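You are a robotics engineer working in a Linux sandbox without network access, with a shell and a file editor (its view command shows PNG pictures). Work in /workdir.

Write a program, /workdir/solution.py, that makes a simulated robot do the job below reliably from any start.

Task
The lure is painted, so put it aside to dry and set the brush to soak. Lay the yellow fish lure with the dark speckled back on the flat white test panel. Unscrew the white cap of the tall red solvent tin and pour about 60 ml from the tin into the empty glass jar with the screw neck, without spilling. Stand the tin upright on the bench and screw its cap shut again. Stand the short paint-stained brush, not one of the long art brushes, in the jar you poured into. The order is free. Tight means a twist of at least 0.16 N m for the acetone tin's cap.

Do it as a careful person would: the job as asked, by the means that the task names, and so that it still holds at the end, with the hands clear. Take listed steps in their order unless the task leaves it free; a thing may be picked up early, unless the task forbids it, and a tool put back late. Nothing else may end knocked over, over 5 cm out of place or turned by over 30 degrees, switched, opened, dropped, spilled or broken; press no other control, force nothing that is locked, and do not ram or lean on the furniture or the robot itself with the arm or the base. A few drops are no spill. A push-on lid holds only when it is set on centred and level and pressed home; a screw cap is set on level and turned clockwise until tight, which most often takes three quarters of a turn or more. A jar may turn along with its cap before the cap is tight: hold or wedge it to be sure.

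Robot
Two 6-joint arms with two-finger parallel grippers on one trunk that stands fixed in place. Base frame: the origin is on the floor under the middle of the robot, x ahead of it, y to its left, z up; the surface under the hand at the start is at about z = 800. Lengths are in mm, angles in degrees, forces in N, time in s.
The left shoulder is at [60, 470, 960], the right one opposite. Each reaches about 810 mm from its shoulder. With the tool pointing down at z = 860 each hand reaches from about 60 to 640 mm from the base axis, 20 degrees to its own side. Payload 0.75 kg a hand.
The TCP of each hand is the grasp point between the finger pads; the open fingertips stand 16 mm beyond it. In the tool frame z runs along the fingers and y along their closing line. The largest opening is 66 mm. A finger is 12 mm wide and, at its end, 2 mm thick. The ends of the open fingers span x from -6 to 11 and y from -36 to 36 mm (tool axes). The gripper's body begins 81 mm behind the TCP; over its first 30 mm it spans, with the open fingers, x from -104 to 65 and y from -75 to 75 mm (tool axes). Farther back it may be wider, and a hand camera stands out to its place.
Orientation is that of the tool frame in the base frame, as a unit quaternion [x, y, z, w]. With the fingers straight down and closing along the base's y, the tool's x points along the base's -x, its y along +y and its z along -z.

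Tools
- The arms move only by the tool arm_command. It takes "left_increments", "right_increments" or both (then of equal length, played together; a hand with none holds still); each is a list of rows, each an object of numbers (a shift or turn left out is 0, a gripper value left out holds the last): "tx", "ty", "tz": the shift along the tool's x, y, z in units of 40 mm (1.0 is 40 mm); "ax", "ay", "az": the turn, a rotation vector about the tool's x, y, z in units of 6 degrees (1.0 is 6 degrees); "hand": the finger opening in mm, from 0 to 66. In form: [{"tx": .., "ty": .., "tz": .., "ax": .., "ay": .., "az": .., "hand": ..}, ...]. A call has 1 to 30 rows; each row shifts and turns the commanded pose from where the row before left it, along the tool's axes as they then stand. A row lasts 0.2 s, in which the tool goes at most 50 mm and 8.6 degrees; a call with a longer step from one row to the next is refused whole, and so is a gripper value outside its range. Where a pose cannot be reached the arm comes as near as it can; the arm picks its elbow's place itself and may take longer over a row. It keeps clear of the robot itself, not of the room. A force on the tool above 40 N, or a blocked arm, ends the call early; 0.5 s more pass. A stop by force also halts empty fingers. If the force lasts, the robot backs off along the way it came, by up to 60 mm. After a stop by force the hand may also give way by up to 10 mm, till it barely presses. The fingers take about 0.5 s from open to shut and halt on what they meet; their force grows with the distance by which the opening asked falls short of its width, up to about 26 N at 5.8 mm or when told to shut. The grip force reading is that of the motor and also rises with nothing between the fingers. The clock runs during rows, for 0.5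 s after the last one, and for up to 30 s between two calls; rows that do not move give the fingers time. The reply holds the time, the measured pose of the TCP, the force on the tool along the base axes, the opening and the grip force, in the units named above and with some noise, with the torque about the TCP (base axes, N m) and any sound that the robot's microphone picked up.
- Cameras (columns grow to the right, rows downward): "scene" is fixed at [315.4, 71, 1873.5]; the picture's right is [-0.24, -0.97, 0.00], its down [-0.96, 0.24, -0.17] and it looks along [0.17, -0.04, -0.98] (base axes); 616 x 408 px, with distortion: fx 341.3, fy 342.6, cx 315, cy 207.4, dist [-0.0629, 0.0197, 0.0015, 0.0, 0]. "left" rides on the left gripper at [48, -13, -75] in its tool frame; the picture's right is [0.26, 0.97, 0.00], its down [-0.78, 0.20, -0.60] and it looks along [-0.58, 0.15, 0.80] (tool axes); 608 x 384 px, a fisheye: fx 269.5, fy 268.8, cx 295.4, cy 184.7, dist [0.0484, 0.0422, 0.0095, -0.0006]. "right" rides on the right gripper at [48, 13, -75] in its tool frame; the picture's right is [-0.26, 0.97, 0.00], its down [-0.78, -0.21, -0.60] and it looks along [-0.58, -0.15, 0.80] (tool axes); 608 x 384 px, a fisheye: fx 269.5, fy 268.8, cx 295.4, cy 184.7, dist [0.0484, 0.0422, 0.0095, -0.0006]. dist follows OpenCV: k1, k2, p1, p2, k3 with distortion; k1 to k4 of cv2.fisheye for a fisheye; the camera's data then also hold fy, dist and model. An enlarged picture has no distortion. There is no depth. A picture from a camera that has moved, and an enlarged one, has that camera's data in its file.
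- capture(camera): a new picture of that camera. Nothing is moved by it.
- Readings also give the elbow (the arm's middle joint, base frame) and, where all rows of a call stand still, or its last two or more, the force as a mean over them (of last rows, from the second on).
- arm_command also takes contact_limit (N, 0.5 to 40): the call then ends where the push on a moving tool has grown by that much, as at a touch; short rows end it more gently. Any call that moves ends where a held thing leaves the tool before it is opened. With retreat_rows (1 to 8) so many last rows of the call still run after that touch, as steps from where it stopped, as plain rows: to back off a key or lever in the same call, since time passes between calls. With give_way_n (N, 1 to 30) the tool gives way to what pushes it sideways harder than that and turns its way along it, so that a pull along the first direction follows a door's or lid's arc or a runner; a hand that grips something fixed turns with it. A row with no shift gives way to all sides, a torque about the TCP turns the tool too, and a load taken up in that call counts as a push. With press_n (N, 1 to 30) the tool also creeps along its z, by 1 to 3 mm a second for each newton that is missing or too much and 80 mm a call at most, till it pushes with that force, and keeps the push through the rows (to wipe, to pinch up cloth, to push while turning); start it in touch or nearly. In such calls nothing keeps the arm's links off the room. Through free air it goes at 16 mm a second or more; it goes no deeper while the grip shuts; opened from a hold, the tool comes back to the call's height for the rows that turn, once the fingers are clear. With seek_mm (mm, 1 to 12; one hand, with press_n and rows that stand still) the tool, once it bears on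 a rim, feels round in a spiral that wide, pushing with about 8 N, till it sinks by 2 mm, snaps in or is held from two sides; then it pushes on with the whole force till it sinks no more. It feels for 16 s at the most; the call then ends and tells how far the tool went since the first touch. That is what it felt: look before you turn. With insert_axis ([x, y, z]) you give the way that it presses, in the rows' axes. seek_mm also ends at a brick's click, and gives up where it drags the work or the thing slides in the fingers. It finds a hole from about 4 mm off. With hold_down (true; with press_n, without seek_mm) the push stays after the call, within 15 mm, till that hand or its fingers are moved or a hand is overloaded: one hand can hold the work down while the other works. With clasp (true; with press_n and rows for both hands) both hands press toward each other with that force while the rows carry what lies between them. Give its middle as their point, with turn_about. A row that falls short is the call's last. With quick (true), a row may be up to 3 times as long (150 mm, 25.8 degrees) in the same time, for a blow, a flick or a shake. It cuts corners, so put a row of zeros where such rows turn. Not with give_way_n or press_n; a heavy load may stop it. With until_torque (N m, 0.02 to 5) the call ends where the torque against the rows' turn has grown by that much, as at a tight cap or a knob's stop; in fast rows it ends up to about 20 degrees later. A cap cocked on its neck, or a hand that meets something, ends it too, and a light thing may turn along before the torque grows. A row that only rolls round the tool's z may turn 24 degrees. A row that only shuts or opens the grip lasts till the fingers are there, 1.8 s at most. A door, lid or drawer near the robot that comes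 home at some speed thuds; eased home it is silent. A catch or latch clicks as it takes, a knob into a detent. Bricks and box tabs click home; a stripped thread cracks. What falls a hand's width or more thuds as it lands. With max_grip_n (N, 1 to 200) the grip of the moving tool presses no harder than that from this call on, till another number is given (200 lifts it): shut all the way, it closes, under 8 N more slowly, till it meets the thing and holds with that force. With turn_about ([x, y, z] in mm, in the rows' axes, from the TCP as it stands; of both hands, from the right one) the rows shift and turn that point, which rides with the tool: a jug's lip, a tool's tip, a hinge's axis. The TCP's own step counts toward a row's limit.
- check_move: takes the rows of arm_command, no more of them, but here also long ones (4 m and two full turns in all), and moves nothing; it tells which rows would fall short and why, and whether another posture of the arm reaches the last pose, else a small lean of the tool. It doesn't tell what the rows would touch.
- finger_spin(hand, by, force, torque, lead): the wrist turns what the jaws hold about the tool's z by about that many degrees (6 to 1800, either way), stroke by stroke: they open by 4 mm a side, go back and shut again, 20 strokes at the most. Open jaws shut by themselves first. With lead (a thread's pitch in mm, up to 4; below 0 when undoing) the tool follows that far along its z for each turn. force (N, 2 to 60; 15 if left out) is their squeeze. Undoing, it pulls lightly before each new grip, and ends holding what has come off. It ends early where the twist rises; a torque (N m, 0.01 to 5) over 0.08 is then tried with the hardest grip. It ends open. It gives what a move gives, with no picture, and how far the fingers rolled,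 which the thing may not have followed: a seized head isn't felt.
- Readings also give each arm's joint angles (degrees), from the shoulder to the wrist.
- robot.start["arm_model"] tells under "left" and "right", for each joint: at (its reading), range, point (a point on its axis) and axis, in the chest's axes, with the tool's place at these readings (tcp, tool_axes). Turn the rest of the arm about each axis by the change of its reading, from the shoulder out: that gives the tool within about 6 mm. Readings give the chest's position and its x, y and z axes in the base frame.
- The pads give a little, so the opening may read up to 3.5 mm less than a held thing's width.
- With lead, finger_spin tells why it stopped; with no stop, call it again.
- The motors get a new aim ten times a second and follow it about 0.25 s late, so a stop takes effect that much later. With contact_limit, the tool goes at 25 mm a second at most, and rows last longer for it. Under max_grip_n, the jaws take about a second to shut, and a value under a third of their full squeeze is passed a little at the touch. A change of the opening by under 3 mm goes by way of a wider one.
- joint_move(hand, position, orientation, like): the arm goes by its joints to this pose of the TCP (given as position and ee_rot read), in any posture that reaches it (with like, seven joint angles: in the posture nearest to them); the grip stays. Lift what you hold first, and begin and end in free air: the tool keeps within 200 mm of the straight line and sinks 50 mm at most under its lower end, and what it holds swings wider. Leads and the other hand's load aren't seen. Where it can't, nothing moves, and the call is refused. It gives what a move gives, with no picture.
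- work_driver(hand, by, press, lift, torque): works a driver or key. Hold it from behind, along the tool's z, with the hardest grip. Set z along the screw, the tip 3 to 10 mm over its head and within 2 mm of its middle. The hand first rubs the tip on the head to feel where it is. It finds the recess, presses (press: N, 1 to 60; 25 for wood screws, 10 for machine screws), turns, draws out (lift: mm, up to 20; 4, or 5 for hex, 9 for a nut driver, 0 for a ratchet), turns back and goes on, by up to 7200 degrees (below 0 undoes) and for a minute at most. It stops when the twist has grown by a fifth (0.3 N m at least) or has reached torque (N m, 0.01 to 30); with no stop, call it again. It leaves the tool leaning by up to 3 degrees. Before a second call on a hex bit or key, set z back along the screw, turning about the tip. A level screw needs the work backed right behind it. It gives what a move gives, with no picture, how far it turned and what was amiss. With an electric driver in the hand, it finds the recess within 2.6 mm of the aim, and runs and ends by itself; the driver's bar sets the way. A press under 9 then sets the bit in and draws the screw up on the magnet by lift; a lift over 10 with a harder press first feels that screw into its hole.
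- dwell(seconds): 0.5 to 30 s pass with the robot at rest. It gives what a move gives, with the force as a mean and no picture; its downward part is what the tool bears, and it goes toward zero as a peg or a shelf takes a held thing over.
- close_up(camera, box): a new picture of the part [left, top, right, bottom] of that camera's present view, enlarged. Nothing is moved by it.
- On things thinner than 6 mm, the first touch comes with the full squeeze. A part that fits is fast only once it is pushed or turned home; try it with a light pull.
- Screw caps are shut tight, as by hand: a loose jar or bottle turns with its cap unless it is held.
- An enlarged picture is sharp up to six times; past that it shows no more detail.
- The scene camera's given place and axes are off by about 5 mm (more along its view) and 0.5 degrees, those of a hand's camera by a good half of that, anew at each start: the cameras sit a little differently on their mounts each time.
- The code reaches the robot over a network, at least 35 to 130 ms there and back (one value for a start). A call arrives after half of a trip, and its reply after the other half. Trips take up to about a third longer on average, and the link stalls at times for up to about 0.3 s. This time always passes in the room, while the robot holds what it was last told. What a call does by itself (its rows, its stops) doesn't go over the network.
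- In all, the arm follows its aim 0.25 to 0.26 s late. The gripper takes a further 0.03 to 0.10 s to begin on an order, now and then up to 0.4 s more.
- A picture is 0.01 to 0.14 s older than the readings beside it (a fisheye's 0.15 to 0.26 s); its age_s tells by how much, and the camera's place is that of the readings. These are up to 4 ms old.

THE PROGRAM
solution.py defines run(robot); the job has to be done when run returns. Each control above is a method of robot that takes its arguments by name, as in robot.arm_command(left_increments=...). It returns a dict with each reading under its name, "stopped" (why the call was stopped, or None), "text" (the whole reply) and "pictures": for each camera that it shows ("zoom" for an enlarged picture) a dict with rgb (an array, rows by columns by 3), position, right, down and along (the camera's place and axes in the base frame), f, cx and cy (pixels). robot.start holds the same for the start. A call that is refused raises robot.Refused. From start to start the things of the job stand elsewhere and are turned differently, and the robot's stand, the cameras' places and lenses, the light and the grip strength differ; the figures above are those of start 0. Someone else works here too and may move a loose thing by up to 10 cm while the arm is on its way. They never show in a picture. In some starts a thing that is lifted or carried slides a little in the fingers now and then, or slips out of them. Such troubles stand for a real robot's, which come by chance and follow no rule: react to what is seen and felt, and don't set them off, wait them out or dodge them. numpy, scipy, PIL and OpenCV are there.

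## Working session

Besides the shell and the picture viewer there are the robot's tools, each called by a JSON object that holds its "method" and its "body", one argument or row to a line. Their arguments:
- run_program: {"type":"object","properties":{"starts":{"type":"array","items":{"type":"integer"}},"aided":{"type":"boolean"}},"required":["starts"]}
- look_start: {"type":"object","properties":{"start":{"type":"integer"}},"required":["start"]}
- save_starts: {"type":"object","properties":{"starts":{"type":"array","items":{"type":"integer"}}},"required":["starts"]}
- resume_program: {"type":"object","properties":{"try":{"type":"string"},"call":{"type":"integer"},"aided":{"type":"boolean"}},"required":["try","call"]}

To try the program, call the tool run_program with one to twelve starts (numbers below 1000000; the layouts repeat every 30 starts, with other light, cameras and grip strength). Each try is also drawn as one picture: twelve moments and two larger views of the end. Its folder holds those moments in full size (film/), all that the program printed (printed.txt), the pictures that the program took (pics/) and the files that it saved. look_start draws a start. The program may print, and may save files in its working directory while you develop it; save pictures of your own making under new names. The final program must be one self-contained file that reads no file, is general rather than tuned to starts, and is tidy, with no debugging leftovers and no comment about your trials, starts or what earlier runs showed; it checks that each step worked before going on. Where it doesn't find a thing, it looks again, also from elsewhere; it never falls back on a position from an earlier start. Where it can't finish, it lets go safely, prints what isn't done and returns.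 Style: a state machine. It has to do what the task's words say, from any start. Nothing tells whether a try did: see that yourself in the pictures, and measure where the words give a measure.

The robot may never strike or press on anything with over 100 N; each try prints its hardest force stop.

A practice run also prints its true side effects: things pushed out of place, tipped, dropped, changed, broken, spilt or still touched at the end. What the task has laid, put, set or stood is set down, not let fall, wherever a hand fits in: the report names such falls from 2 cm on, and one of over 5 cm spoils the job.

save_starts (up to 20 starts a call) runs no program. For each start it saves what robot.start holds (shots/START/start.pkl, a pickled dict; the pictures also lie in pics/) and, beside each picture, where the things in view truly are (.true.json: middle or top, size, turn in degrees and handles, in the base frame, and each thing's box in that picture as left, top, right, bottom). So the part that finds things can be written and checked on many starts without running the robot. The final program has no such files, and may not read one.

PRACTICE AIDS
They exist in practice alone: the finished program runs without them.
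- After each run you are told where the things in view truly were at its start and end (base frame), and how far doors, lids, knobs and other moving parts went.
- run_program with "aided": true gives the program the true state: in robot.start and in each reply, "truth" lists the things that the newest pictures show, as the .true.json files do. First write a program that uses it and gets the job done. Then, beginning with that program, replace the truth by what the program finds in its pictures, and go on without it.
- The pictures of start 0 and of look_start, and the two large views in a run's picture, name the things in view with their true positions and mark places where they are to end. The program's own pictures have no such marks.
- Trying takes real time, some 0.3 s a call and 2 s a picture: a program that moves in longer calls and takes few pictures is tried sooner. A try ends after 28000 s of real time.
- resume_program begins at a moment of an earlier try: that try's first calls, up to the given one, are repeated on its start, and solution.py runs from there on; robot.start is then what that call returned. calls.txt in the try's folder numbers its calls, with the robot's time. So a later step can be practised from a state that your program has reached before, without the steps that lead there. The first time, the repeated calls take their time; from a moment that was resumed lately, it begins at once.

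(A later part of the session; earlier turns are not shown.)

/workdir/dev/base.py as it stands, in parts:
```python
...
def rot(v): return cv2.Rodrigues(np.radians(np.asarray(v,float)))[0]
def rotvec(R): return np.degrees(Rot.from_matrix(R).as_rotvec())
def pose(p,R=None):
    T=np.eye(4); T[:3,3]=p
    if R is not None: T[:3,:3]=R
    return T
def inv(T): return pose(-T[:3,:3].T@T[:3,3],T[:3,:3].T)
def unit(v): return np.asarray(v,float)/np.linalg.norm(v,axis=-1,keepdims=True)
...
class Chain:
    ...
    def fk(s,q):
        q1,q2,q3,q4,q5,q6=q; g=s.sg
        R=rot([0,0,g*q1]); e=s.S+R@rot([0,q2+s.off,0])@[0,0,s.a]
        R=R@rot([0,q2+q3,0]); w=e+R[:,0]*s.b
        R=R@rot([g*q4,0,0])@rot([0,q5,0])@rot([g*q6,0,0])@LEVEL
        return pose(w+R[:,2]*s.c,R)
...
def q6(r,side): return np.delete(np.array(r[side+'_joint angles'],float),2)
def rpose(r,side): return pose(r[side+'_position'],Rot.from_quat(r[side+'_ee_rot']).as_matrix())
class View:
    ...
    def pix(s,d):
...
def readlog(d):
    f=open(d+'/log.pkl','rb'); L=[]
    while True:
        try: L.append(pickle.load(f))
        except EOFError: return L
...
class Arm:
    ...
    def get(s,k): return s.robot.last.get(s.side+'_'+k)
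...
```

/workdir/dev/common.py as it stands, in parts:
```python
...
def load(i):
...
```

{"method": "run_program", "body": {
  "starts": [2,3,10],
  "aided": true
}}

```text
start 2: the program ran to its end; ended at 78 s after 73 calls; force stops 0; side effects: none; picture: runs/004_start2/film.png
truly, at the start (base frame, mm): yellow zander lure middle [398.0, 439.0, 810.0], turned -19.0 degrees; white test panel middle [621.0, 334.0, 802.0], turned 127.0 degrees; acetone tin middle [465.0, 16.0, 886.0], turned 100.0 degrees; waste paint jar middle [414.0, -221.0, 850.0], turned -123.0 degrees; painting bench top top [695.0, 350.0, 800.0], turned -90.0 degrees; stained paint brush middle [307.0, -81.0, 803.0], turned -18.0 degrees; acetone tin's cap middle [465.0, 16.0, 965.0], turned 100.0 degrees; plastic mixing cup middle [535.0, 115.0, 821.0], turned -90.0 degrees; plastic mixing cup middle [580.0, 170.0, 821.0], turned -90.0 degrees; china pot of red paint middle [540.0, 10.0, 815.0], turned -90.0 degrees; plastic mixing cup middle [600.0, 90.0, 821.0], turned -90.0 degrees
truly, at the end (base frame, mm): yellow zander lure middle [398.0, 439.0, 810.0], turned -19.0 degrees; white test panel middle [621.0, 334.0, 802.0], turned 127.0 degrees; acetone tin middle [465.0, 16.0, 886.0], turned 100.0 degrees; waste paint jar middle [414.0, -221.0, 850.0], turned -123.0 degrees; painting bench top top [695.0, 350.0, 800.0], turned -90.0 degrees; stained paint brush middle [307.0, -81.0, 803.0], turned -18.0 degrees
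refused 400 0 1030 90 0 min() iterable argument is empty
refused 560 250 1030 90 0 min() iterable argument is empty
refused 400 0 1030 90 0 min() iterable argument is empty
refused 560 -250 1030 90 0 min() iterable argument is empty
wall 185.91668152809143

start 3: the program ran to its end; ended at 77 s after 73 calls; force stops 0; side effects: none; picture: runs/004_start3/film.png
truly, at the start (base frame, mm): yellow zander lure middle [411.0, 269.0, 810.0], turned 12.0 degrees; white test panel middle [595.0, 168.0, 802.0], turned -91.0 degrees; acetone tin middle [291.0, 18.0, 886.0], turned 179.0 degrees; waste paint jar middle [335.0, -92.0, 850.0], turned -98.0 degrees; painting bench top top [695.0, 250.0, 800.0], turned -90.0 degrees; stained paint brush middle [328.0, -247.0, 803.0], turned 149.0 degrees; acetone tin's cap middle [291.0, 18.0, 965.0], turned 179.0 degrees; china pot of red paint middle [540.0, -90.0, 815.0], turned -90.0 degrees; plastic mixing cup middle [535.0, 15.0, 821.0], turned -90.0 degrees; plastic mixing cup middle [580.0, 70.0, 821.0], turned -90.0 degrees; plastic mixing cup middle [600.0, -10.0, 821.0], turned -90.0 degrees
truly, at the end (base frame, mm): yellow zander lure middle [411.0, 269.0, 810.0], turned 12.0 degrees; white test panel middle [595.0, 168.0, 802.0], turned -91.0 degrees; acetone tin middle [291.0, 18.0, 886.0], turned 179.0 degrees; waste paint jar middle [335.0, -92.0, 850.0], turned -98.0 degrees; painting bench top top [695.0, 250.0, 800.0], turned -90.0 degrees; stained paint brush middle [328.0, -247.0, 803.0], turned 149.0 degrees; sponge middle [550.0, -440.0, 816.0]
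refused 400 0 1030 90 0 min() iterable argument is empty
refused 560 250 1030 90 0 min() iterable argument is empty
refused 400 0 1030 90 0 min() iterable argument is empty
refused 560 -250 1030 90 0 min() iterable argument is empty
wall 185.1140594482422

start 10: the program ran to its end; ended at 75 s after 73 calls; force stops 0; side effects: none; picture: runs/004_start10/film.png
truly, at the start (base frame, mm): yellow zander lure middle [337.0, 280.0, 810.0], turned -148.0 degrees; white test panel middle [493.0, 232.0, 802.0], turned -160.0 degrees; acetone tin middle [385.0, -91.0, 886.0], turned 180.0 degrees; waste paint jar middle [423.0, -295.0, 850.0], turned -107.0 degrees; painting bench top top [695.0, 250.0, 800.0], turned -90.0 degrees; stained paint brush middle [306.0, -102.0, 803.0], turned -86.0 degrees; acetone tin's cap middle [385.0, -91.0, 965.0], turned 180.0 degrees; china pot of red paint middle [540.0, -90.0, 815.0], turned -90.0 degrees; plastic mixing cup middle [535.0, 15.0, 821.0], turned -90.0 degrees; plastic mixing cup middle [580.0, 70.0, 821.0], turned -90.0 degrees; plastic mixing cup middle [600.0, -10.0, 821.0], turned -90.0 degrees
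truly, at the end (base frame, mm): yellow zander lure middle [337.0, 280.0, 810.0], turned -148.0 degrees; white test panel middle [493.0, 232.0, 802.0], turned -160.0 degrees; acetone tin middle [385.0, -91.0, 886.0], turned 180.0 degrees; waste paint jar middle [423.0, -295.0, 850.0], turned -107.0 degrees; painting bench top top [695.0, 250.0, 800.0], turned -90.0 degrees; stained paint brush middle [306.0, -102.0, 803.0], turned -86.0 degrees
refused 400 0 1030 90 0 min() iterable argument is empty
refused 560 250 1030 90 0 min() iterable argument is empty
refused 400 0 1030 90 0 min() iterable argument is empty
refused 560 -250 1030 90 0 min() iterable argument is empty
wall 179.22187662124634
```

```bash
ls /workdir/runs
```

```text
003_start1
004_start10
004_start2
004_start3
```

```bash
cd /workdir; cat > dev/reg0.py <<'E'
import sys; sys.path.insert(0,'/workdir/dev')
from base import *
X0,X1,Y0,Y1=200,850,-600,600
gx,gy=np.meshgrid(np.arange(X0,X1,1.),np.arange(Y0,Y1,1.),indexing='ij')
G=np.stack([gx,gy,np.full_like(gx,800)],-1)
def ortho(v,T=None):
    T=v.T if T is None else T
    d=(G-T[:3,3])@T[:3,:3]; uv=v.pix(d).astype(np.float32); h,w=v.rgb.shape[:2]
    m=(d[...,2]>0)&(uv[...,0]>1)&(uv[...,0]<w-2)&(uv[...,1]>1)&(uv[...,1]<h-2)
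    return cv2.remap(v.rgb,uv[...,0],uv[...,1],cv2.INTER_LINEAR)*m[...,None],m
if __name__=='__main__':
    L=readlog('runs/004_start2')
    M=None
    for n,k,r,_ in L:
        if n=='capture' and k['camera']=='scene': M,_=ortho(View(r['pictures']['scene']))
        if n=='close_up':
            o,m=ortho(View(r['pictures']['zoom'])); M[m]=o[m]; print(r['text'],r['pictures']['zoom']['rgb'].shape)
    H=[View(r['pictures']['left']) for n,k,r,_ in L if n=='capture' and k['camera']=='left']
    cv2.imwrite('view/m.png',np.vstack([M,ortho(H[0])[0]])[...,::-1])
    from common import load
    for side in ('left','right'):
        out=[]
        for i in range(12):
            im=load(i)[0]['pictures'][side]; g=cv2.GaussianBlur(im['rgb'][...,0].astype(np.float32),(0,0),0.7)
            out.append(cv2.resize(np.vstack([im['rgb'][80:170,180:240],im['rgb'][80:170,365:425]]),None,fx=2.5,fy=2.5))
            print(side,im['f'],im['cx'],im['cy'],im['dist']) if i<4 else 0
        cv2.imwrite(f'view/f{side}.png',np.hstack(out)[...,::-1])
E
python3 dev/reg0.py
```

```text
4.09 times; it has an f, cx and cy of its own (411, 616, 3)
3.85 times; it has an f, cx and cy of its own (411, 616, 3)
3.60 times; it has an f, cx and cy of its own (411, 616, 3)
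3.34 times; it has an f, cx and cy of its own (411, 616, 3)
3.61 times; it has an f, cx and cy of its own (411, 616, 3)
3.37 times; it has an f, cx and cy of its own (411, 616, 3)
3.14 times; it has an f, cx and cy of its own (411, 616, 3)
3.03 times; it has an f, cx and cy of its own (411, 616, 3)
left 269.5 295.4 184.7 [ 0.0484  0.0422  0.0095 -0.0006]
left 269.5 295.4 184.7 [ 0.0484  0.0422  0.0095 -0.0006]
left 269.5 295.4 184.7 [ 0.0484  0.0422  0.0095 -0.0006]
left 269.5 295.4 184.7 [ 0.0484  0.0422  0.0095 -0.0006]
right 269.5 295.4 184.7 [ 0.0484  0.0422  0.0095 -0.0006]
right 269.5 295.4 184.7 [ 0.0484  0.0422  0.0095 -0.0006]
right 269.5 295.4 184.7 [ 0.0484  0.0422  0.0095 -0.0006]
right 269.5 295.4 184.7 [ 0.0484  0.0422  0.0095 -0.0006]
```

View /workdir/view/m.png

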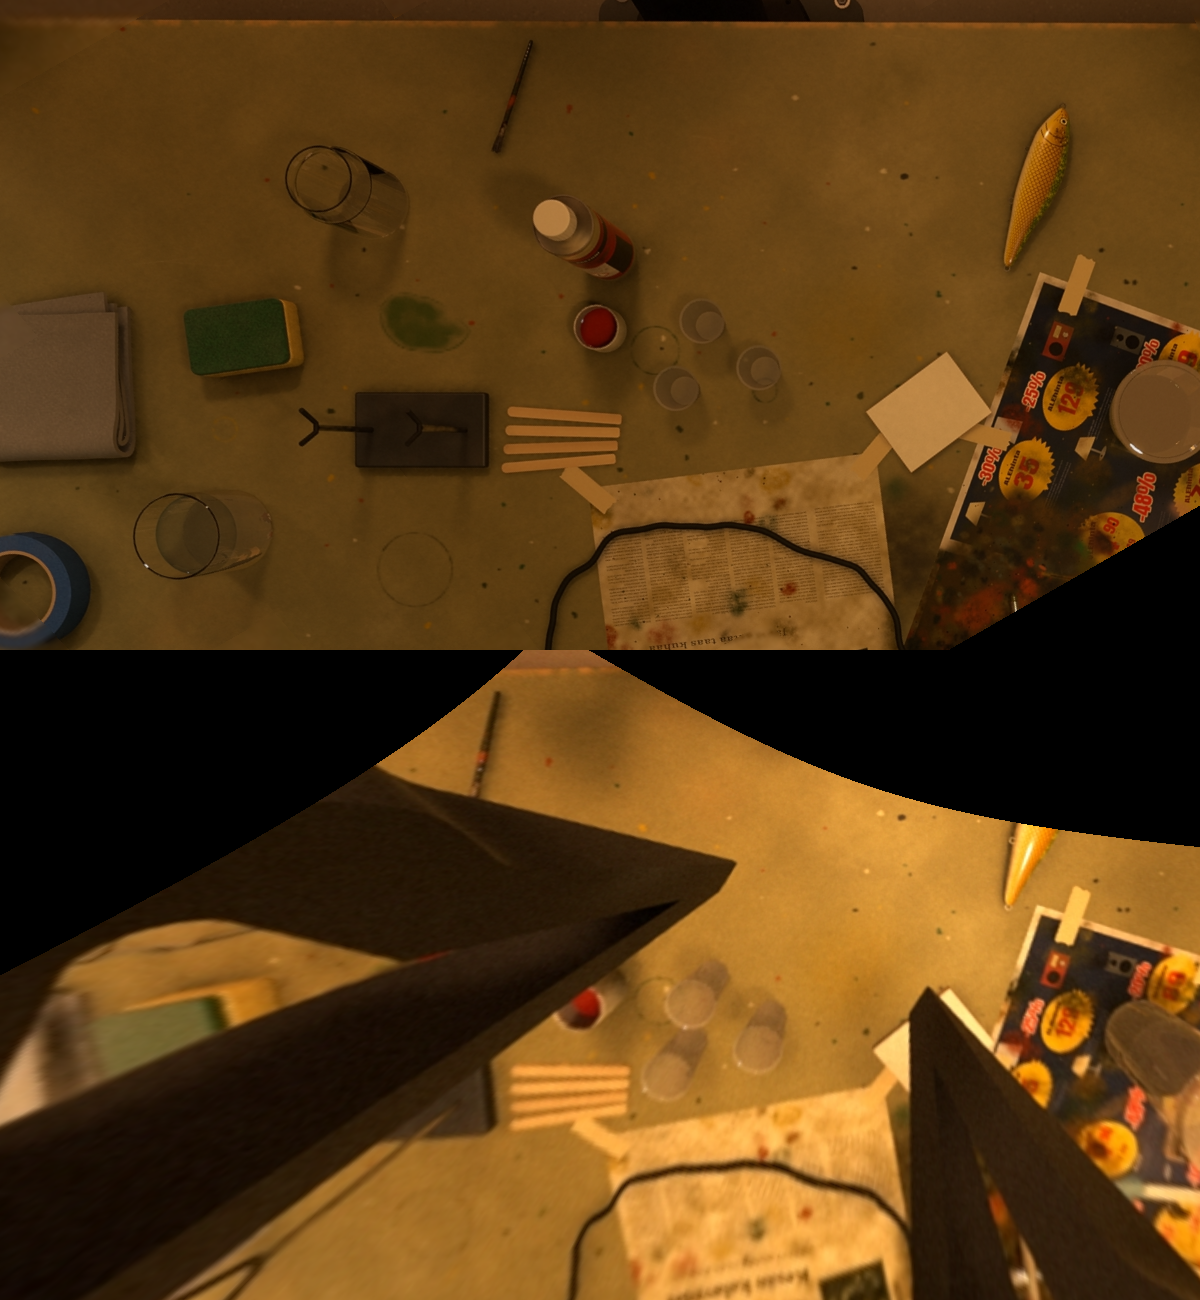

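View /workdir/view/fleft.png

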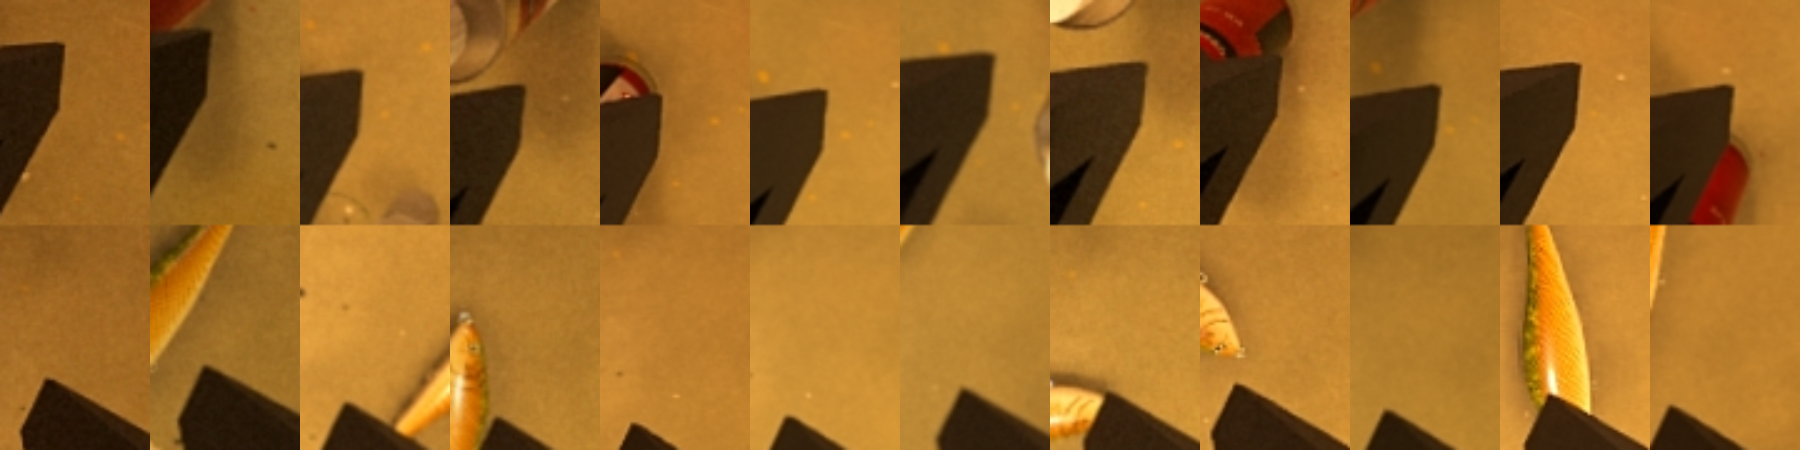

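```bash
cd /workdir; cat > dev/reg1.py <<'E'
import sys; sys.path.insert(0,'/workdir/dev')
from base import *
from scipy.optimize import least_squares
RES=1.25
X0,X1,Y0,Y1=200,900,-620,620
gx,gy=np.meshgrid(np.arange(X0,X1,RES),np.arange(Y0,Y1,RES),indexing='ij')
G=np.stack([gx,gy,np.full_like(gx,800)],-1).astype(np.float32)
def ortho(v,T=None,mask=None):
    T=v.T if T is None else T
    d=(G-T[:3,3].astype(np.float32))@T[:3,:3].astype(np.float32); uv=v.pix(d).astype(np.float32); h,w=v.rgb.shape[:2]
    m=(d[...,2]>0)&(uv[...,0]>1)&(uv[...,0]<w-2)&(uv[...,1]>1)&(uv[...,1]<h-2)
    if mask is not None: m&=cv2.remap(mask.astype(np.uint8),uv[...,0],uv[...,1],cv2.INTER_NEAREST)>0
    return cv2.remap(v.rgb,uv[...,0],uv[...,1],cv2.INTER_LINEAR),m
def feat(o,m):
    l=np.log(o.astype(np.float32)+12); w=m.astype(np.float32)[...,None]
    def blur(s): return cv2.GaussianBlur(l*w,(0,0),s)/(cv2.GaussianBlur(w,(0,0),s)[...,None]+1e-4)
    f=(blur(1.1)-blur(3.2))*w
    return f/np.sqrt(1+(f*f).sum(-1,keepdims=True)/0.12**2)
def mosaic(views):
    M=np.zeros(G.shape,np.uint8); F=np.zeros(G.shape,np.float32)
    for v in views:
        o,m=ortho(v); f=feat(o,m); m=cv2.erode(m.astype(np.uint8),np.ones((5,5)))>0; M[m]=o[m]; F[m]=f[m]
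    return M,F
def fingermask(rgb):
    g=cv2.GaussianBlur(rgb[...,0],(0,0),1.5); d=(g<0.45*np.percentile(g,80)).astype(np.uint8)
    d=cv2.morphologyEx(d,cv2.MORPH_OPEN,np.ones((13,13)))
    return cv2.dilate(d,np.ones((9,9)))==0
def matches(F,v,T,mask,rad,top):
    o,m=ortho(v,T,mask); D=G-T[:3,3]; dist=np.linalg.norm(D,axis=-1)
    m&=dist*dist/(T[2,3]-800)/v.f[0]<6
    f=feat(o,m); h=8
    e=sum(cv2.cornerMinEigenVal(np.ascontiguousarray(f[...,c]),7) for c in range(3))
    e*=cv2.erode(m.astype(np.uint8),np.ones((11,11)),borderValue=0)
    e[:h]=0;e[-h:]=0;e[:,:h]=0;e[:,-h:]=0
    ii,jj=np.nonzero((e==cv2.dilate(e,np.ones((13,13))))&(e>0))
    order=np.argsort(-e[ii,jj]); cnt={}; out=[]
    for k in order:
        i,j=ii[k],jj[k]; c=(i//50,j//50)
        if cnt.get(c,0)>=4: continue
        cnt[c]=cnt.get(c,0)+1
        r=int(rad(dist[i,j])/RES)+h; i0,j0=max(0,i-r),max(0,j-r)
        S=cv2.matchTemplate(F[i0:i+r+1,j0:j+r+1],f[i-h:i+h+1,j-h:j+h+1],cv2.TM_CCORR_NORMED)
        a,b=np.nonzero((S==cv2.dilate(S,np.ones((5,5))))[1:-1,1:-1]&(S[1:-1,1:-1]>0.6)); a+=1;b+=1
        for t in np.argsort(-S[a,b])[:top]:
            y,x=a[t],b[t]
            dy=0.5*(S[y-1,x]-S[y+1,x])/(S[y-1,x]-2*S[y,x]+S[y+1,x]-1e-9); dx=0.5*(S[y,x-1]-S[y,x+1])/(S[y,x-1]-2*S[y,x]+S[y,x+1]-1e-9)
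            out.append(np.r_[unit(D[i,j]@T[:3,:3]),X0+RES*(i0+h+y+dy),Y0+RES*(j0+h+x+dx),800,S[y,x],k])
    return np.array(out)
def fitpose(T,T0,d,P,scales):
    for s in scales:
        q=(P-T[:3,3])@T[:3,:3]; n=np.linalg.norm(q,axis=1); u=q/n[:,None]; r=d-u
        w=1/(1+(r*r).sum(1)/np.radians(s)**2)**2/np.radians(max(s,0.15))**2
        J=np.zeros((len(d),3,6)); J[:,:,:3]=-(np.eye(3)-u[:,:,None]*u[:,None,:])/n[:,None,None]
        J[:,:,3:]=np.cross(u[:,None,:],np.eye(3)[None]).transpose(0,2,1)*np.pi/180
        H=np.einsum('n,nij,nik->jk',w,J,J); g=np.einsum('n,nij,ni->j',w,J,r)
        E=inv(T)@T0; W=np.diag([1/12**2]*3+[1/4**2]*3)
        x=np.linalg.solve(H+W,g+W@np.r_[E[:3,3],rotvec(E[:3,:3])]); T=T@pose(x[:3],rot(x[3:]))
    r=np.degrees(np.linalg.norm(d-unit((P-T[:3,3])@T[:3,:3]),axis=1))
    return T,r,H+W
def register(F,v,T0=None):
    T0=v.T if T0 is None else T0
    mask=fingermask(v.rgb); hgt=T0[2,3]-800
    m=matches(F,v,T0,mask,lambda d:min(90,12+0.11*d*d/hgt),3)
    if len(m)<6: return None
    d,P=m[:,:3],m[:,3:6]; u=unit((P-T0[:3,3])@T0[:3,:3]); rng=np.random.default_rng(0)
    a,b=rng.integers(len(m),size=(2,20000)); s1=np.linalg.norm(d[a]-d[b],axis=1); s2=np.linalg.norm(u[a]-u[b],axis=1)
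    k=np.nonzero((s1>0.25)&(abs(s1-s2)<0.05*s1))[0][:3000]; a,b=a[k],b[k]
    def fr(p,q):
        x,y=unit(p+q),unit(p-q); return np.stack([x,y,np.cross(x,y)],-1)
    Rs=fr(u[a],u[b])@fr(d[a],d[b]).transpose(0,2,1)
    Rs=Rs[np.trace(Rs,axis1=1,axis2=2)>1+2*np.cos(np.radians(10))]
    c=Rs.reshape(-1,9)@(u[:,:,None]*d[:,None,:]).reshape(-1,9).T
    sc=np.exp(-(1-c)/np.radians(0.8)**2).sum(1); best=None
    for t in np.argsort(-sc)[:12]:
        T,r,H=fitpose(T0@pose([0,0,0],Rs[t]),T0,d,P,[1.5,1.2,1,.8,.6,.5,.4,.3,.3]); n=(r<0.3).sum()
        if best is None or n>best[0]: best=n,T
    T=best[1]
    m=matches(F,v,T,mask,lambda d:8,1); T,r,H=fitpose(T,T0,m[:,:3],m[:,3:6],[.6,.4,.3,.25,.2,.2])
    return T,best[0],(r<0.25).sum(),len(m),np.median(r[r<0.25]),np.sqrt(np.diag(np.linalg.inv(H))),m[r<0.25]
if __name__=='__main__':
    np.set_printoptions(precision=1,suppress=True,linewidth=220)
    for run in sys.argv[1:]:
        L=readlog(run); out=[]
        M,F=mosaic([View(list(r['pictures'].values())[0]) for n,k,r,_ in L if k.get('camera')=='scene'])
        for n,k,r,note in L:
            if 't' in r: last=r; lastnote=note
            if n=='capture' and k['camera']!='scene':
                s=k['camera']; v=View(r['pictures'][s]); t0=time.time(); x=register(F,v)
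                if x is None: print('fail'); continue
                T=x[0]; E=inv(v.T)@T
                print(s[0],q6(last,s).round(),'n',x[1],x[2],x[3],'%.2f'%x[4],'dp',T[:3,3]-v.T[:3,3],'cam',rotvec(E[:3,:3]),'w',v.T[:3,:3]@rotvec(E[:3,:3]),'sd %.1f %.2f'%(x[5][:3].max(),x[5][3:].max()),'%.1fs'%(time.time()-t0))
                out.append(dict(side=s,q=q6(last,s),tool=rpose(last,s),cam=v.T,T=T,m=x[6],force=last[s+'_contact_force'],moment=last[s+'_moment'],cmd=lastnote['cmd']))
        pickle.dump(out,open('dev/reg_'+run.split('/')[-1]+'.pkl','wb'))
E
python3 dev/reg1.py runs/004_start2; python3 dev/reg1.py runs/004_start3 runs/004_start10 | cut -c 40-120 | awk 'NR%3==1'
```

```text
l [33.  9. 85. -0. 87. -0.] n 158 185 204 0.08 dp [-6.1 -4.6 -4.2] cam [-2.   0.6  3.3] w [ 1.7 -2.7 -2.3] sd 0.5 0.07 2.0s
l [ 33.   9.  85.  -0.  87. -90.] n 123 134 150 0.06 dp [ -6.9 -10.5  -1.5] cam [2.  0.3 2.8] w [ 1.3 -2.4 -2.1] sd 0.7 0.11 2.0s
l [  33.    9.   85.   -0.   87. -165.] n 64 69 78 0.08 dp [-11.9 -11.8  -1.6] cam [ 2.1 -2.8  0.8] w [ 1.7 -2.2 -2.3] sd 1.3 0.24 1.3s
l [33.  9. 85.  0. 87. -0.] n 164 174 191 0.07 dp [-6.3 -5.5 -4.7] cam [-2.   0.6  3.4] w [ 1.7 -2.7 -2.4] sd 0.6 0.07 2.3s
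l [33.  9. 85.  0. 87. 90.] n 102 112 121 0.06 dp [-12.5  -4.9  -5.5] cam [-2.7 -2.9  1. ] w [ 2.  -2.5 -2.5] sd 0.8 0.12 1.6s
l [55.  8. 88. -0. 86.  0.] n 105 119 137 0.07 dp [-6.  -6.7 -3.3] cam [-2.2  0.3  3.1] w [ 0.1 -3.  -2.4] sd 0.8 0.11 2.5s
l [  9.  -5. 103.   0.  84.  -0.] n 116 121 148 0.08 dp [-6.1 -3.  -4.4] cam [-2.1  0.7  3.8] w [ 3.  -1.8 -2.8] sd 0.8 0.11 1.7s
l [47.  9. 91.  0. 52. -0.] n 94 124 144 0.08 dp [-6.3 -7.6 -0.8] cam [-1.7 -1.2  3.6] w [ 1.1 -3.2 -2.4] sd 0.9 0.13 1.9s
l [  47.    9.   90.    0.   52. -170.] n 67 72 89 0.07 dp [-15.1 -13.4   0.6] cam [ 1.5 -2.4  2.4] w [ 0.9 -2.7 -2.4] sd 0.8 0.13 1.3s
l [  51.    5.  105.    2.    8. -172.] n 106 124 137 0.07 dp [-19.3 -16.7   2.6] cam [ 0.6 -1.3  4.2] w [ 1.1 -3.2 -2.9] sd 1.1 0.15 1.7s
l [ 51.   5. 105.  -1.   7. -89.] n 20 21 36 0.10 dp [ -9.5 -14.9   2.8] cam [-2.2 -1.   3.5] w [ 0.  -2.8 -3.2] sd 4.5 0.49 0.9s
l [ 51.   5. 105.   1.   7.  89.] n 107 131 149 0.09 dp [-14.9 -12.   -0.7] cam [ 1.  -3.   2.6] w [ 1.2 -3.1 -2.4] sd 1.1 0.14 1.7s
l [ 58.   9.  88. -32.  58. -43.] n 72 80 91 0.09 dp [ -7.1 -12.9   3.6] cam [-1.5  0.5  3.9] w [ 0.2 -2.9 -3. ] sd 1.5 0.19 1.4s
l [37. 10. 88. 32. 58. 43.] n 142 162 184 0.07 dp [-12.1  -8.8  -8. ] cam [-2.2 -1.5  3.3] w [ 2.  -3.3 -1.7] sd 0.8 0.10 1.7s
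l [33. 10. 85.  0. 86.  0.] n 162 181 204 0.08 dp [-6.2 -6.  -5. ] cam [-2.1  0.4  3.1] w [ 1.4 -2.7 -2.3] sd 0.6 0.08 1.6s
r [33.  9. 85.  0. 87. -0.] n 107 101 136 0.10 dp [-8.7 -1.4 -2.4] cam [-1.  -3.8  1.1] w [-2.  -1.7 -3.1] sd 0.9 0.13 1.6s
r [33.  9. 85.  0. 87. 90.] n 59 59 76 0.07 dp [-10.3  -4.5  -4. ] cam [-2.3 -0.6  2.7] w [-1.8 -1.8 -2.5] sd 1.3 0.23 1.1s
r [ 33.   9.  85.   0.  87. 164.] n 45 48 60 0.09 dp [-11.4  -5.2  -2.6] cam [0.1 0.1 3.5] w [-1.8 -1.3 -2.7] sd 1.4 0.22 0.8s
r [33.  9. 85.  0. 87.  0.] n 92 102 144 0.09 dp [-8.8  2.3 -2.9] cam [-1.  -3.8  1.1] w [-2.  -1.7 -3.1] sd 0.9 0.11 1.6s
r [ 33.   9.  85.   0.  87. -90.] n 85 122 142 0.09 dp [-14.4   2.6  -0.5] cam [ 2.4 -2.8  2.3] w [-2.  -1.6 -3.5] sd 0.7 0.09 1.6s
r [55.  8. 88.  0. 86. -1.] n 83 81 124 0.08 dp [-8.3  2.7 -3.1] cam [-0.7 -3.4  0.8] w [-1.3 -2.1 -2.6] sd 0.9 0.11 1.7s
r [  9.  -5. 103.  -0.  84.   0.] n 53 52 66 0.12 dp [-7.6  1.1 -1.6] cam [-1.2 -3.3  0.5] w [-2.5 -0.9 -2.3] sd 1.2 0.20 1.5s
r [47.  9. 90.  0. 52.  0.] n 136 130 153 0.08 dp [-9.  -0.2 -1.3] cam [-0.4 -2.7  0.5] w [-0.6 -0.5 -2.7] sd 0.8 0.09 1.8s
r [ 47.   9.  90.   0.  52. 170.] n 100 90 103 0.06 dp [-15.4  -1.   -4.3] cam [0.4 0.6 2.3] w [-0.4 -0.9 -2.2] sd 0.7 0.11 1.5s
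r [ 51.   5. 105.  -1.   8. 168.] n 176 192 212 0.08 dp [-15.3   2.2  -6.4] cam [-0.2 -1.3  1.7] w [ 1.1  1.6 -1. ] sd 0.7 0.09 1.9s
r [ 51.   5. 105.  -0.   7.  91.] n 128 130 150 0.09 dp [-14.5   1.7  -3.5] cam [ 0.5 -0.7  1.2] w [ 1.2  1.  -0.3] sd 1.0 0.12 1.3s
r [ 51.   5. 105.   1.   7. -91.] n 51 47 64 0.10 dp [-16.7   7.1  -0.7] cam [-0.4 -0.3  0.6] w [0.5 0.6 0.1] sd 2.6 0.27 1.2s
r [37.  9. 88. 33. 58. 43.] n 125 134 162 0.10 dp [-10.3   0.6  -6.4] cam [-1.8 -1.6  0.7] w [-1.6  0.2 -2. ] sd 0.8 0.10 2.1s
r [ 58.   9.  88. -32.  58. -43.] n 152 146 175 0.10 dp [-13.6   5.   -2.6] cam [ 0.3 -2.7  1.1] w [ 1.5 -1.2 -2.2] sd 1.0 0.10 2.0s
r [33. 10. 85. -0. 86. -0.] n 101 103 132 0.09 dp [-8.9  3.  -3.3] cam [-1.5 -3.7  0. ] w [-2.4 -2.3 -2.2] sd 0.9 0.12 1.6s
78 0.07 dp [ 3.4  5.7 -1.2] cam [-0.  -3.4  2. ] w [-1.5  0.5 -3.6] sd 0.8 0.10 1
69 0.08 dp [ 3.7  5.1 -1.2] cam [-0.1 -3.5  2.2] w [-1.5  0.4 -3.8] sd 0.7 0.09 1
 101 112 0.07 dp [ 3.4  4.4 -1.6] cam [ 0.1 -3.4  2.2] w [-1.5 -0.  -3.8] sd 0.9 
 n 127 130 143 0.08 dp [ 4.6 -0.8  3.9] cam [ 0.2 -0.8  2.2] w [ 0.7 -1.6 -1.5] s
90 106 0.08 dp [8.1 2.5 0.3] cam [-1.4 -2.2  1.7] w [ 0.7  0.5 -3. ] sd 1.4 0.17 
53 0.08 dp [-0.1 -8.   8.4] cam [ 2.  -4.  -2.7] w [-5.1  0.4 -0.1] sd 0.9 0.12 1
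7 0.06 dp [-0.2 -5.1  7.6] cam [ 2.  -3.9 -2.7] w [-5.1  0.4 -0.1] sd 0.9 0.12 1.
35 48 0.07 dp [-4.  -2.7  7.1] cam [ 1.6 -3.4 -3.3] w [-4.5  2.   0.8] sd 1.6 0.2
 174 195 0.07 dp [-3.   9.6 -0.5] cam [-3.2  2.1 -2.9] w [-4.4 -0.4  1.9] sd 0.9 
78 0.08 dp [-6.6 -1.8 -4.3] cam [-1.  -2.6 -4.2] w [-4.6  0.3  2. ] sd 0.8 0.09 1
70 0.07 dp [ 7.9 -0.1 -0.8] cam [ 0.2 -0.9 -0.9] w [-1.1  0.6  0.2] sd 0.4 0.06 2
65 0.07 dp [ 7.7 -2.7 -1.9] cam [ 0.2 -1.  -0.7] w [-1.1  0.5 -0. ] sd 0.4 0.06 1
 178 186 0.07 dp [ 8.7 -6.3 -2.4] cam [ 0.2 -1.  -0.2] w [-1.   0.1 -0.4] sd 0.6 
 n 197 188 199 0.06 dp [ 4.3  1.2 -2.6] cam [ 0.3  0.8 -0.7] w [-0.9  0.5  0.4] s
 147 164 0.06 dp [ 4.4 -2.6 -2.3] cam [-0.9 -0.  -1.3] w [-1.2  1.   0.2] sd 0.9 
33 0.07 dp [ 1.6  8.9 -2.6] cam [-1.  -4.1  2.2] w [-1.7 -1.6 -4.2] sd 0.9 0.12 1
50 0.07 dp [ 1.9  9.9 -2.4] cam [-1.  -4.1  2.3] w [-1.6 -1.5 -4.2] sd 0.8 0.11 1
44 51 0.08 dp [ 3.9 10.9 -1.9] cam [-1.  -4.   1.5] w [-2.5 -0.8 -3.6] sd 1.2 0.1
 187 211 0.06 dp [-0.5  0.3 -6.2] cam [ 0.  -1.4  2. ] w [ 1.3  1.6 -1.2] sd 0.8 
62 0.06 dp [ 4.4  4.3 -3.7] cam [-1.6 -2.1  1.9] w [-1.1  0.9 -2.9] sd 0.9 0.11 1
```

```bash
cd /workdir; cat > dev/fit1.py <<'E'
import sys; sys.path.insert(0,'/workdir/dev')
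from base import *
from scipy.optimize import least_squares
np.set_printoptions(precision=1,suppress=True,linewidth=220)
for run in ('004_start2','004_start3','004_start10'):
    D=pickle.load(open(f'dev/reg_{run}.pkl','rb'))
    for mode in (0,1,2):
        def res(x,full=False):
            S=pose([450,0,800])@pose(x[:3],rot(x[3:6]))@pose([-450,0,-800]); out=[]
            for d in D:
                p=x[6:].reshape(2,-1)[int(d['side']=='right')]; c=Chain(d['side']); q=d['q']; qr=np.radians(q)
                dq=p[:6].copy()
                if mode==1: dq+=p[12:18]*(q-[40,8,90,0,60,0])/57
                if mode==2: dq+=p[12:18]*np.sin(qr)+p[18:24]*np.cos(qr)
                T=S@c.fk(q+dq)@inv(c.fk(q))@d['cam']@pose(p[6:9],rot(p[9:12])); E=inv(T)@d['T']
                out.append(np.r_[E[:3,3],rotvec(E[:3,:3])])
            out=np.array(out)
            if full: return out
            pr=np.r_[[10,10,3,.2,.2,.5],np.tile([1,1,1,3,3,3]+[3,3,3,2,1,1]+[2]*12,2)]
            return np.r_[(out/[1,1,1,.15,.15,.15]).ravel(),x/pr]
        r=least_squares(res,np.zeros(54)); o=res(r.x,True)
        print(run,mode,'rms',np.sqrt((o**2).mean(0)).round(2).tolist(),'S',r.x[:6]); print(r.x[6:].reshape(2,-1)[:,:12+6*mode])
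        if mode==0 and run=='004_start2':
            for d,e in zip(D,o): print(d['q'].round(),e,np.array(d['moment']))
E
python3 dev/fit1.py
```

```text
004_start2 0 rms [1.39, 1.02, 0.84, 0.21, 0.25, 0.34] S [-10.7  -6.   -3.   -0.1   0.1  -0.4]
[[ 1.2 -0.3 -0.4 -2.8 -0.5 -0.6  1.1 -1.   3.7 -0.3  0.1  0. ]
 [ 1.1  0.4 -0.6 -2.4 -0.   3.5 -0.7  1.9  3.  -0.1 -0.2  0.3]]
[33.  9. 85. -0. 87. -0.] [ 0.6  0.1 -0.4  0.2  0.   0. ] [ 0.3  0.3 -0.1]
[ 33.   9.  85.  -0.  87. -90.] [-0.7  0.3  0.7  0.1  0.  -0.2] [0.  0.1 0.1]
[  33.    9.   85.   -0.   87. -165.] [ 1.2  1.1  1.3  0.1 -0.2 -0.1] [0.1 0.1 0. ]
[33.  9. 85.  0. 87. -0.] [-0.2 -0.1  0.   0.1 -0.   0.1] [-0.3 -0.3 -0. ]
[33.  9. 85.  0. 87. 90.] [ 1.6 -0.4  0.2 -0.1 -0.1  0.2] [ 0.3  0.3 -0. ]
[55.  8. 88. -0. 86.  0.] [-0.3  1.9  0.2  0.1 -0.2 -0.2] [0.1 0.  0. ]
[  9.  -5. 103.   0.  84.  -0.] [-0.4 -0.5 -1.5  0.1  0.2  0.4] [-0.1  0.4 -0. ]
[47.  9. 91.  0. 52. -0.] [ 0.8  1.2 -0.5  0.2  0.1  0.1] [ 0.3  0.3 -0. ]
[  47.    9.   90.    0.   52. -170.] [ 0.4  0.5 -0.1  0.2  0.1 -0.2] [0. 0. 0.]
[  51.    5.  105.    2.    8. -172.] [ 1.   0.3 -0.6  0.2 -0.3  0.1] [ 0.3  0.2 -0. ]
[ 51.   5. 105.  -1.   7. -89.] [-0.9 -4.  -1.2 -0.4  0.5 -0.2] [-0.1  0.1  0. ]
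[ 51.   5. 105.   1.   7.  89.] [-2.2 -0.4  0.4 -0.1  0.   0. ] [-0.4 -0.2  0. ]
[ 58.   9.  88. -32.  58. -43.] [ 0.3 -0.1  0.6 -0.3 -0.  -0.1] [-0.3 -0.  -0.2]
[37. 10. 88. 32. 58. 43.] [-0.4 -0.   0.9 -0.4  0.1  0.1] [ 0.3  0.2 -0.2]
[33. 10. 85.  0. 86.  0.] [-0.7 -0.   0.4  0.1 -0.1 -0.1] [-0.3 -0.3  0.1]
[33.  9. 85.  0. 87. -0.] [-2.3 -0.2 -1.3 -0.1 -0.2  0.1] [-0.2  0.3  0.1]
[33.  9. 85.  0. 87. 90.] [-1.6  0.4 -0.4  0.2  0.5 -0.2] [-0.2  0.2 -0. ]
[ 33.   9.  85.   0.  87. 164.] [ 1.6 -1.  -0.4 -0.1 -0.1 -0.4] [-0.2  0.3  0. ]
[33.  9. 85.  0. 87.  0.] [ 1.3  0.3 -0.5 -0.  -0.2  0.1] [-0.1  0.3 -0. ]
[ 33.   9.  85.   0.  87. -90.] [ 0.5  1.2  0.6  0.1 -0.4  0.4] [-0.1  0.3 -0. ]
[55.  8. 88.  0. 86. -1.] [-1.   1.5  0.6  0.2  0.2 -0.2] [-0.2  0.2  0. ]
[  9.  -5. 103.  -0.  84.   0.] [ 3.2 -0.3 -1.7 -0.2  0.3 -0.3] [-0.1  0.3  0. ]
[47.  9. 90.  0. 52.  0.] [-3.2  0.  -0.8  0.2 -0.6 -0. ] [-0.2  0.3  0. ]
[ 47.   9.  90.   0.  52. 170.] [-0.9  0.3  0.5  0.2  0.3 -0. ] [ 0.1 -0.1  0.1]
[ 51.   5. 105.  -1.   8. 168.] [ 1.2  0.4  1.7 -0.2 -0.3  1. ] [-0.6 -0.1  0.3]
[ 51.   5. 105.  -0.   7.  91.] [-1.5 -0.9 -0.4  0.2 -0.1  0.3] [ 0.1 -0.1  0. ]
[ 51.   5. 105.   1.   7. -91.] [-0.8 -0.2  0.9  0.1  0.3 -0.3] [ 0.1 -0.   0. ]
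[37.  9. 88. 33. 58. 43.] [-0.  -0.4  0.1 -0.3  0.4 -0.2] [ 0.  -0.3 -0.2]
[ 58.   9.  88. -32.  58. -43.] [ 1.5 -1.3  1.6  0.1 -0.   0.5] [ 0.3 -0.   0.2]
[33. 10. 85. -0. 86. -0.] [ 2.   0.2 -0.1 -0.5 -0.1 -0.9] [ 0.1 -0.3  0. ]
004_start2 1 rms [1.3, 0.96, 0.73, 0.17, 0.24, 0.31] S [-11.7  -6.5  -2.   -0.1   0.2  -0.4]
[[ 1.2 -0.3 -0.2 -2.9 -0.8 -0.6  1.2 -1.1  4.  -0.4  0.1  0.  -0.4 -0.   0.2 -0.4  0.2 -0. ]
 [ 1.2  0.5 -0.8 -2.5 -0.1  3.5 -0.8  1.7  3.3 -0.  -0.2  0.4 -0.8  0.7  0.5 -0.8 -0.1  0. ]]
004_start2 2 rms [1.26, 0.97, 0.72, 0.18, 0.23, 0.3] S [-11.8  -6.   -1.3  -0.1   0.1  -0.4]
[[ 0.9 -0.1  0.1 -3.2 -0.8 -0.6  1.2 -1.1  4.  -0.3  0.1 -0.  -0.1 -0.1 -0.2 -0.3 -0.1 -0.2  0.4 -0.1 -0.1  0.4 -0.4  0. ]
 [ 1.4 -0.  -0.3 -1.5 -0.2  3.5 -0.8  1.8  3.2 -0.  -0.3  0.4 -0.7  0.7 -0.4 -0.8 -0.  -0.1  0.3  0.5 -0.3 -1.1  0.1 -0.1]]
004_start3 0 rms [0.95, 0.67, 0.65, 0.19, 0.2, 0.26] S [ 5.8  3.1 -1.  -0.2  0.2  0.2]
[[ 0.2 -0.4 -0.2  1.2  0.1 -3.3  1.  -2.4  1.9 -0.1 -0.1  0.3]
 [ 0.8  0.   0.1 -3.9  2.7  0.8 -2.9 -1.9 -7.7  0.  -0.2  0.3]]
004_start3 1 rms [0.93, 0.66, 0.68, 0.16, 0.16, 0.21] S [ 5.2  1.6  0.2 -0.2  0.3  0.1]
[[ 0.1 -0.5  0.2  1.1 -0.1 -3.4  1.1 -2.4  1.8 -0.  -0.1  0.3 -0.1 -0.5 -0.6 -0.5 -0.2 -0. ]
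 [ 0.9  0.2 -0.  -3.9  2.5  0.8 -2.9 -2.2 -7.2  0.1 -0.3  0.3 -0.5  0.8  0.5 -0.7 -0.  -0.1]]
004_start3 2 rms [0.93, 0.63, 0.66, 0.16, 0.17, 0.21] S [ 5.2  1.9  0.5 -0.2  0.3  0.1]
[[ 0.2 -0.1 -0.1  0.7  0.2 -3.4  1.1 -2.4  1.9 -0.  -0.1  0.3 -0.2 -0.5  0.2 -0.5 -0.3 -0.1  0.1 -0.3  0.7  0.4 -0.  -0. ]
 [ 1.3 -0.   0.1 -2.9  1.9  0.8 -3.  -2.3 -7.1  0.1 -0.3  0.3 -0.6  0.8 -0.1 -0.7  0.5 -0.2  0.   0.2 -0.7 -1.1  0.4  0.1]]
004_start10 0 rms [1.68, 0.85, 0.71, 0.17, 0.19, 0.35] S [ 3.2 -2.3 -4.8 -0.1  0.1 -0.4]
[[-0.2 -0.2 -0.5  0.8  0.4  0.3 -0.   2.2  1.5  0.1 -0.2 -0.1]
 [ 1.1  0.1 -0.4 -2.2  0.1  4.7  2.9  2.9  1.5 -0.2  0.1  0.4]]
004_start10 1 rms [1.16, 0.62, 0.58, 0.14, 0.18, 0.28] S [ 1.3 -4.3 -3.4 -0.2  0.2 -0.5]
[[-0.4 -0.2 -0.2  0.7  0.1  0.1  0.1  2.6  1.   0.2 -0.1 -0.2 -0.7 -0.7 -0.7 -0.8 -0.2 -0.1]
 [ 1.2  0.4 -0.6 -2.2 -0.3  4.7  2.7  2.9  1.6 -0.2  0.   0.4 -1.1 -0.4  0.2 -0.6  0.1 -0.1]]
004_start10 2 rms [1.11, 0.63, 0.58, 0.13, 0.18, 0.27] S [ 1.2 -3.9 -3.2 -0.2  0.2 -0.5]
[[ 1.5  0.  -0.1 -0.1  0.   0.2  0.2  2.4  1.3  0.2 -0.1 -0.2 -1.7 -0.8 -0.1 -0.7 -0.1 -0.2 -1.1 -0.1  0.7  0.9  0.1  0.1]
 [ 1.3  0.1 -0.  -1.  -0.4  4.6  2.6  3.   1.4 -0.2  0.   0.4 -0.9 -0.4 -0.6 -0.6  0.2 -0.1  0.6  0.5 -0.1 -1.3 -0.   0. ]]
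```

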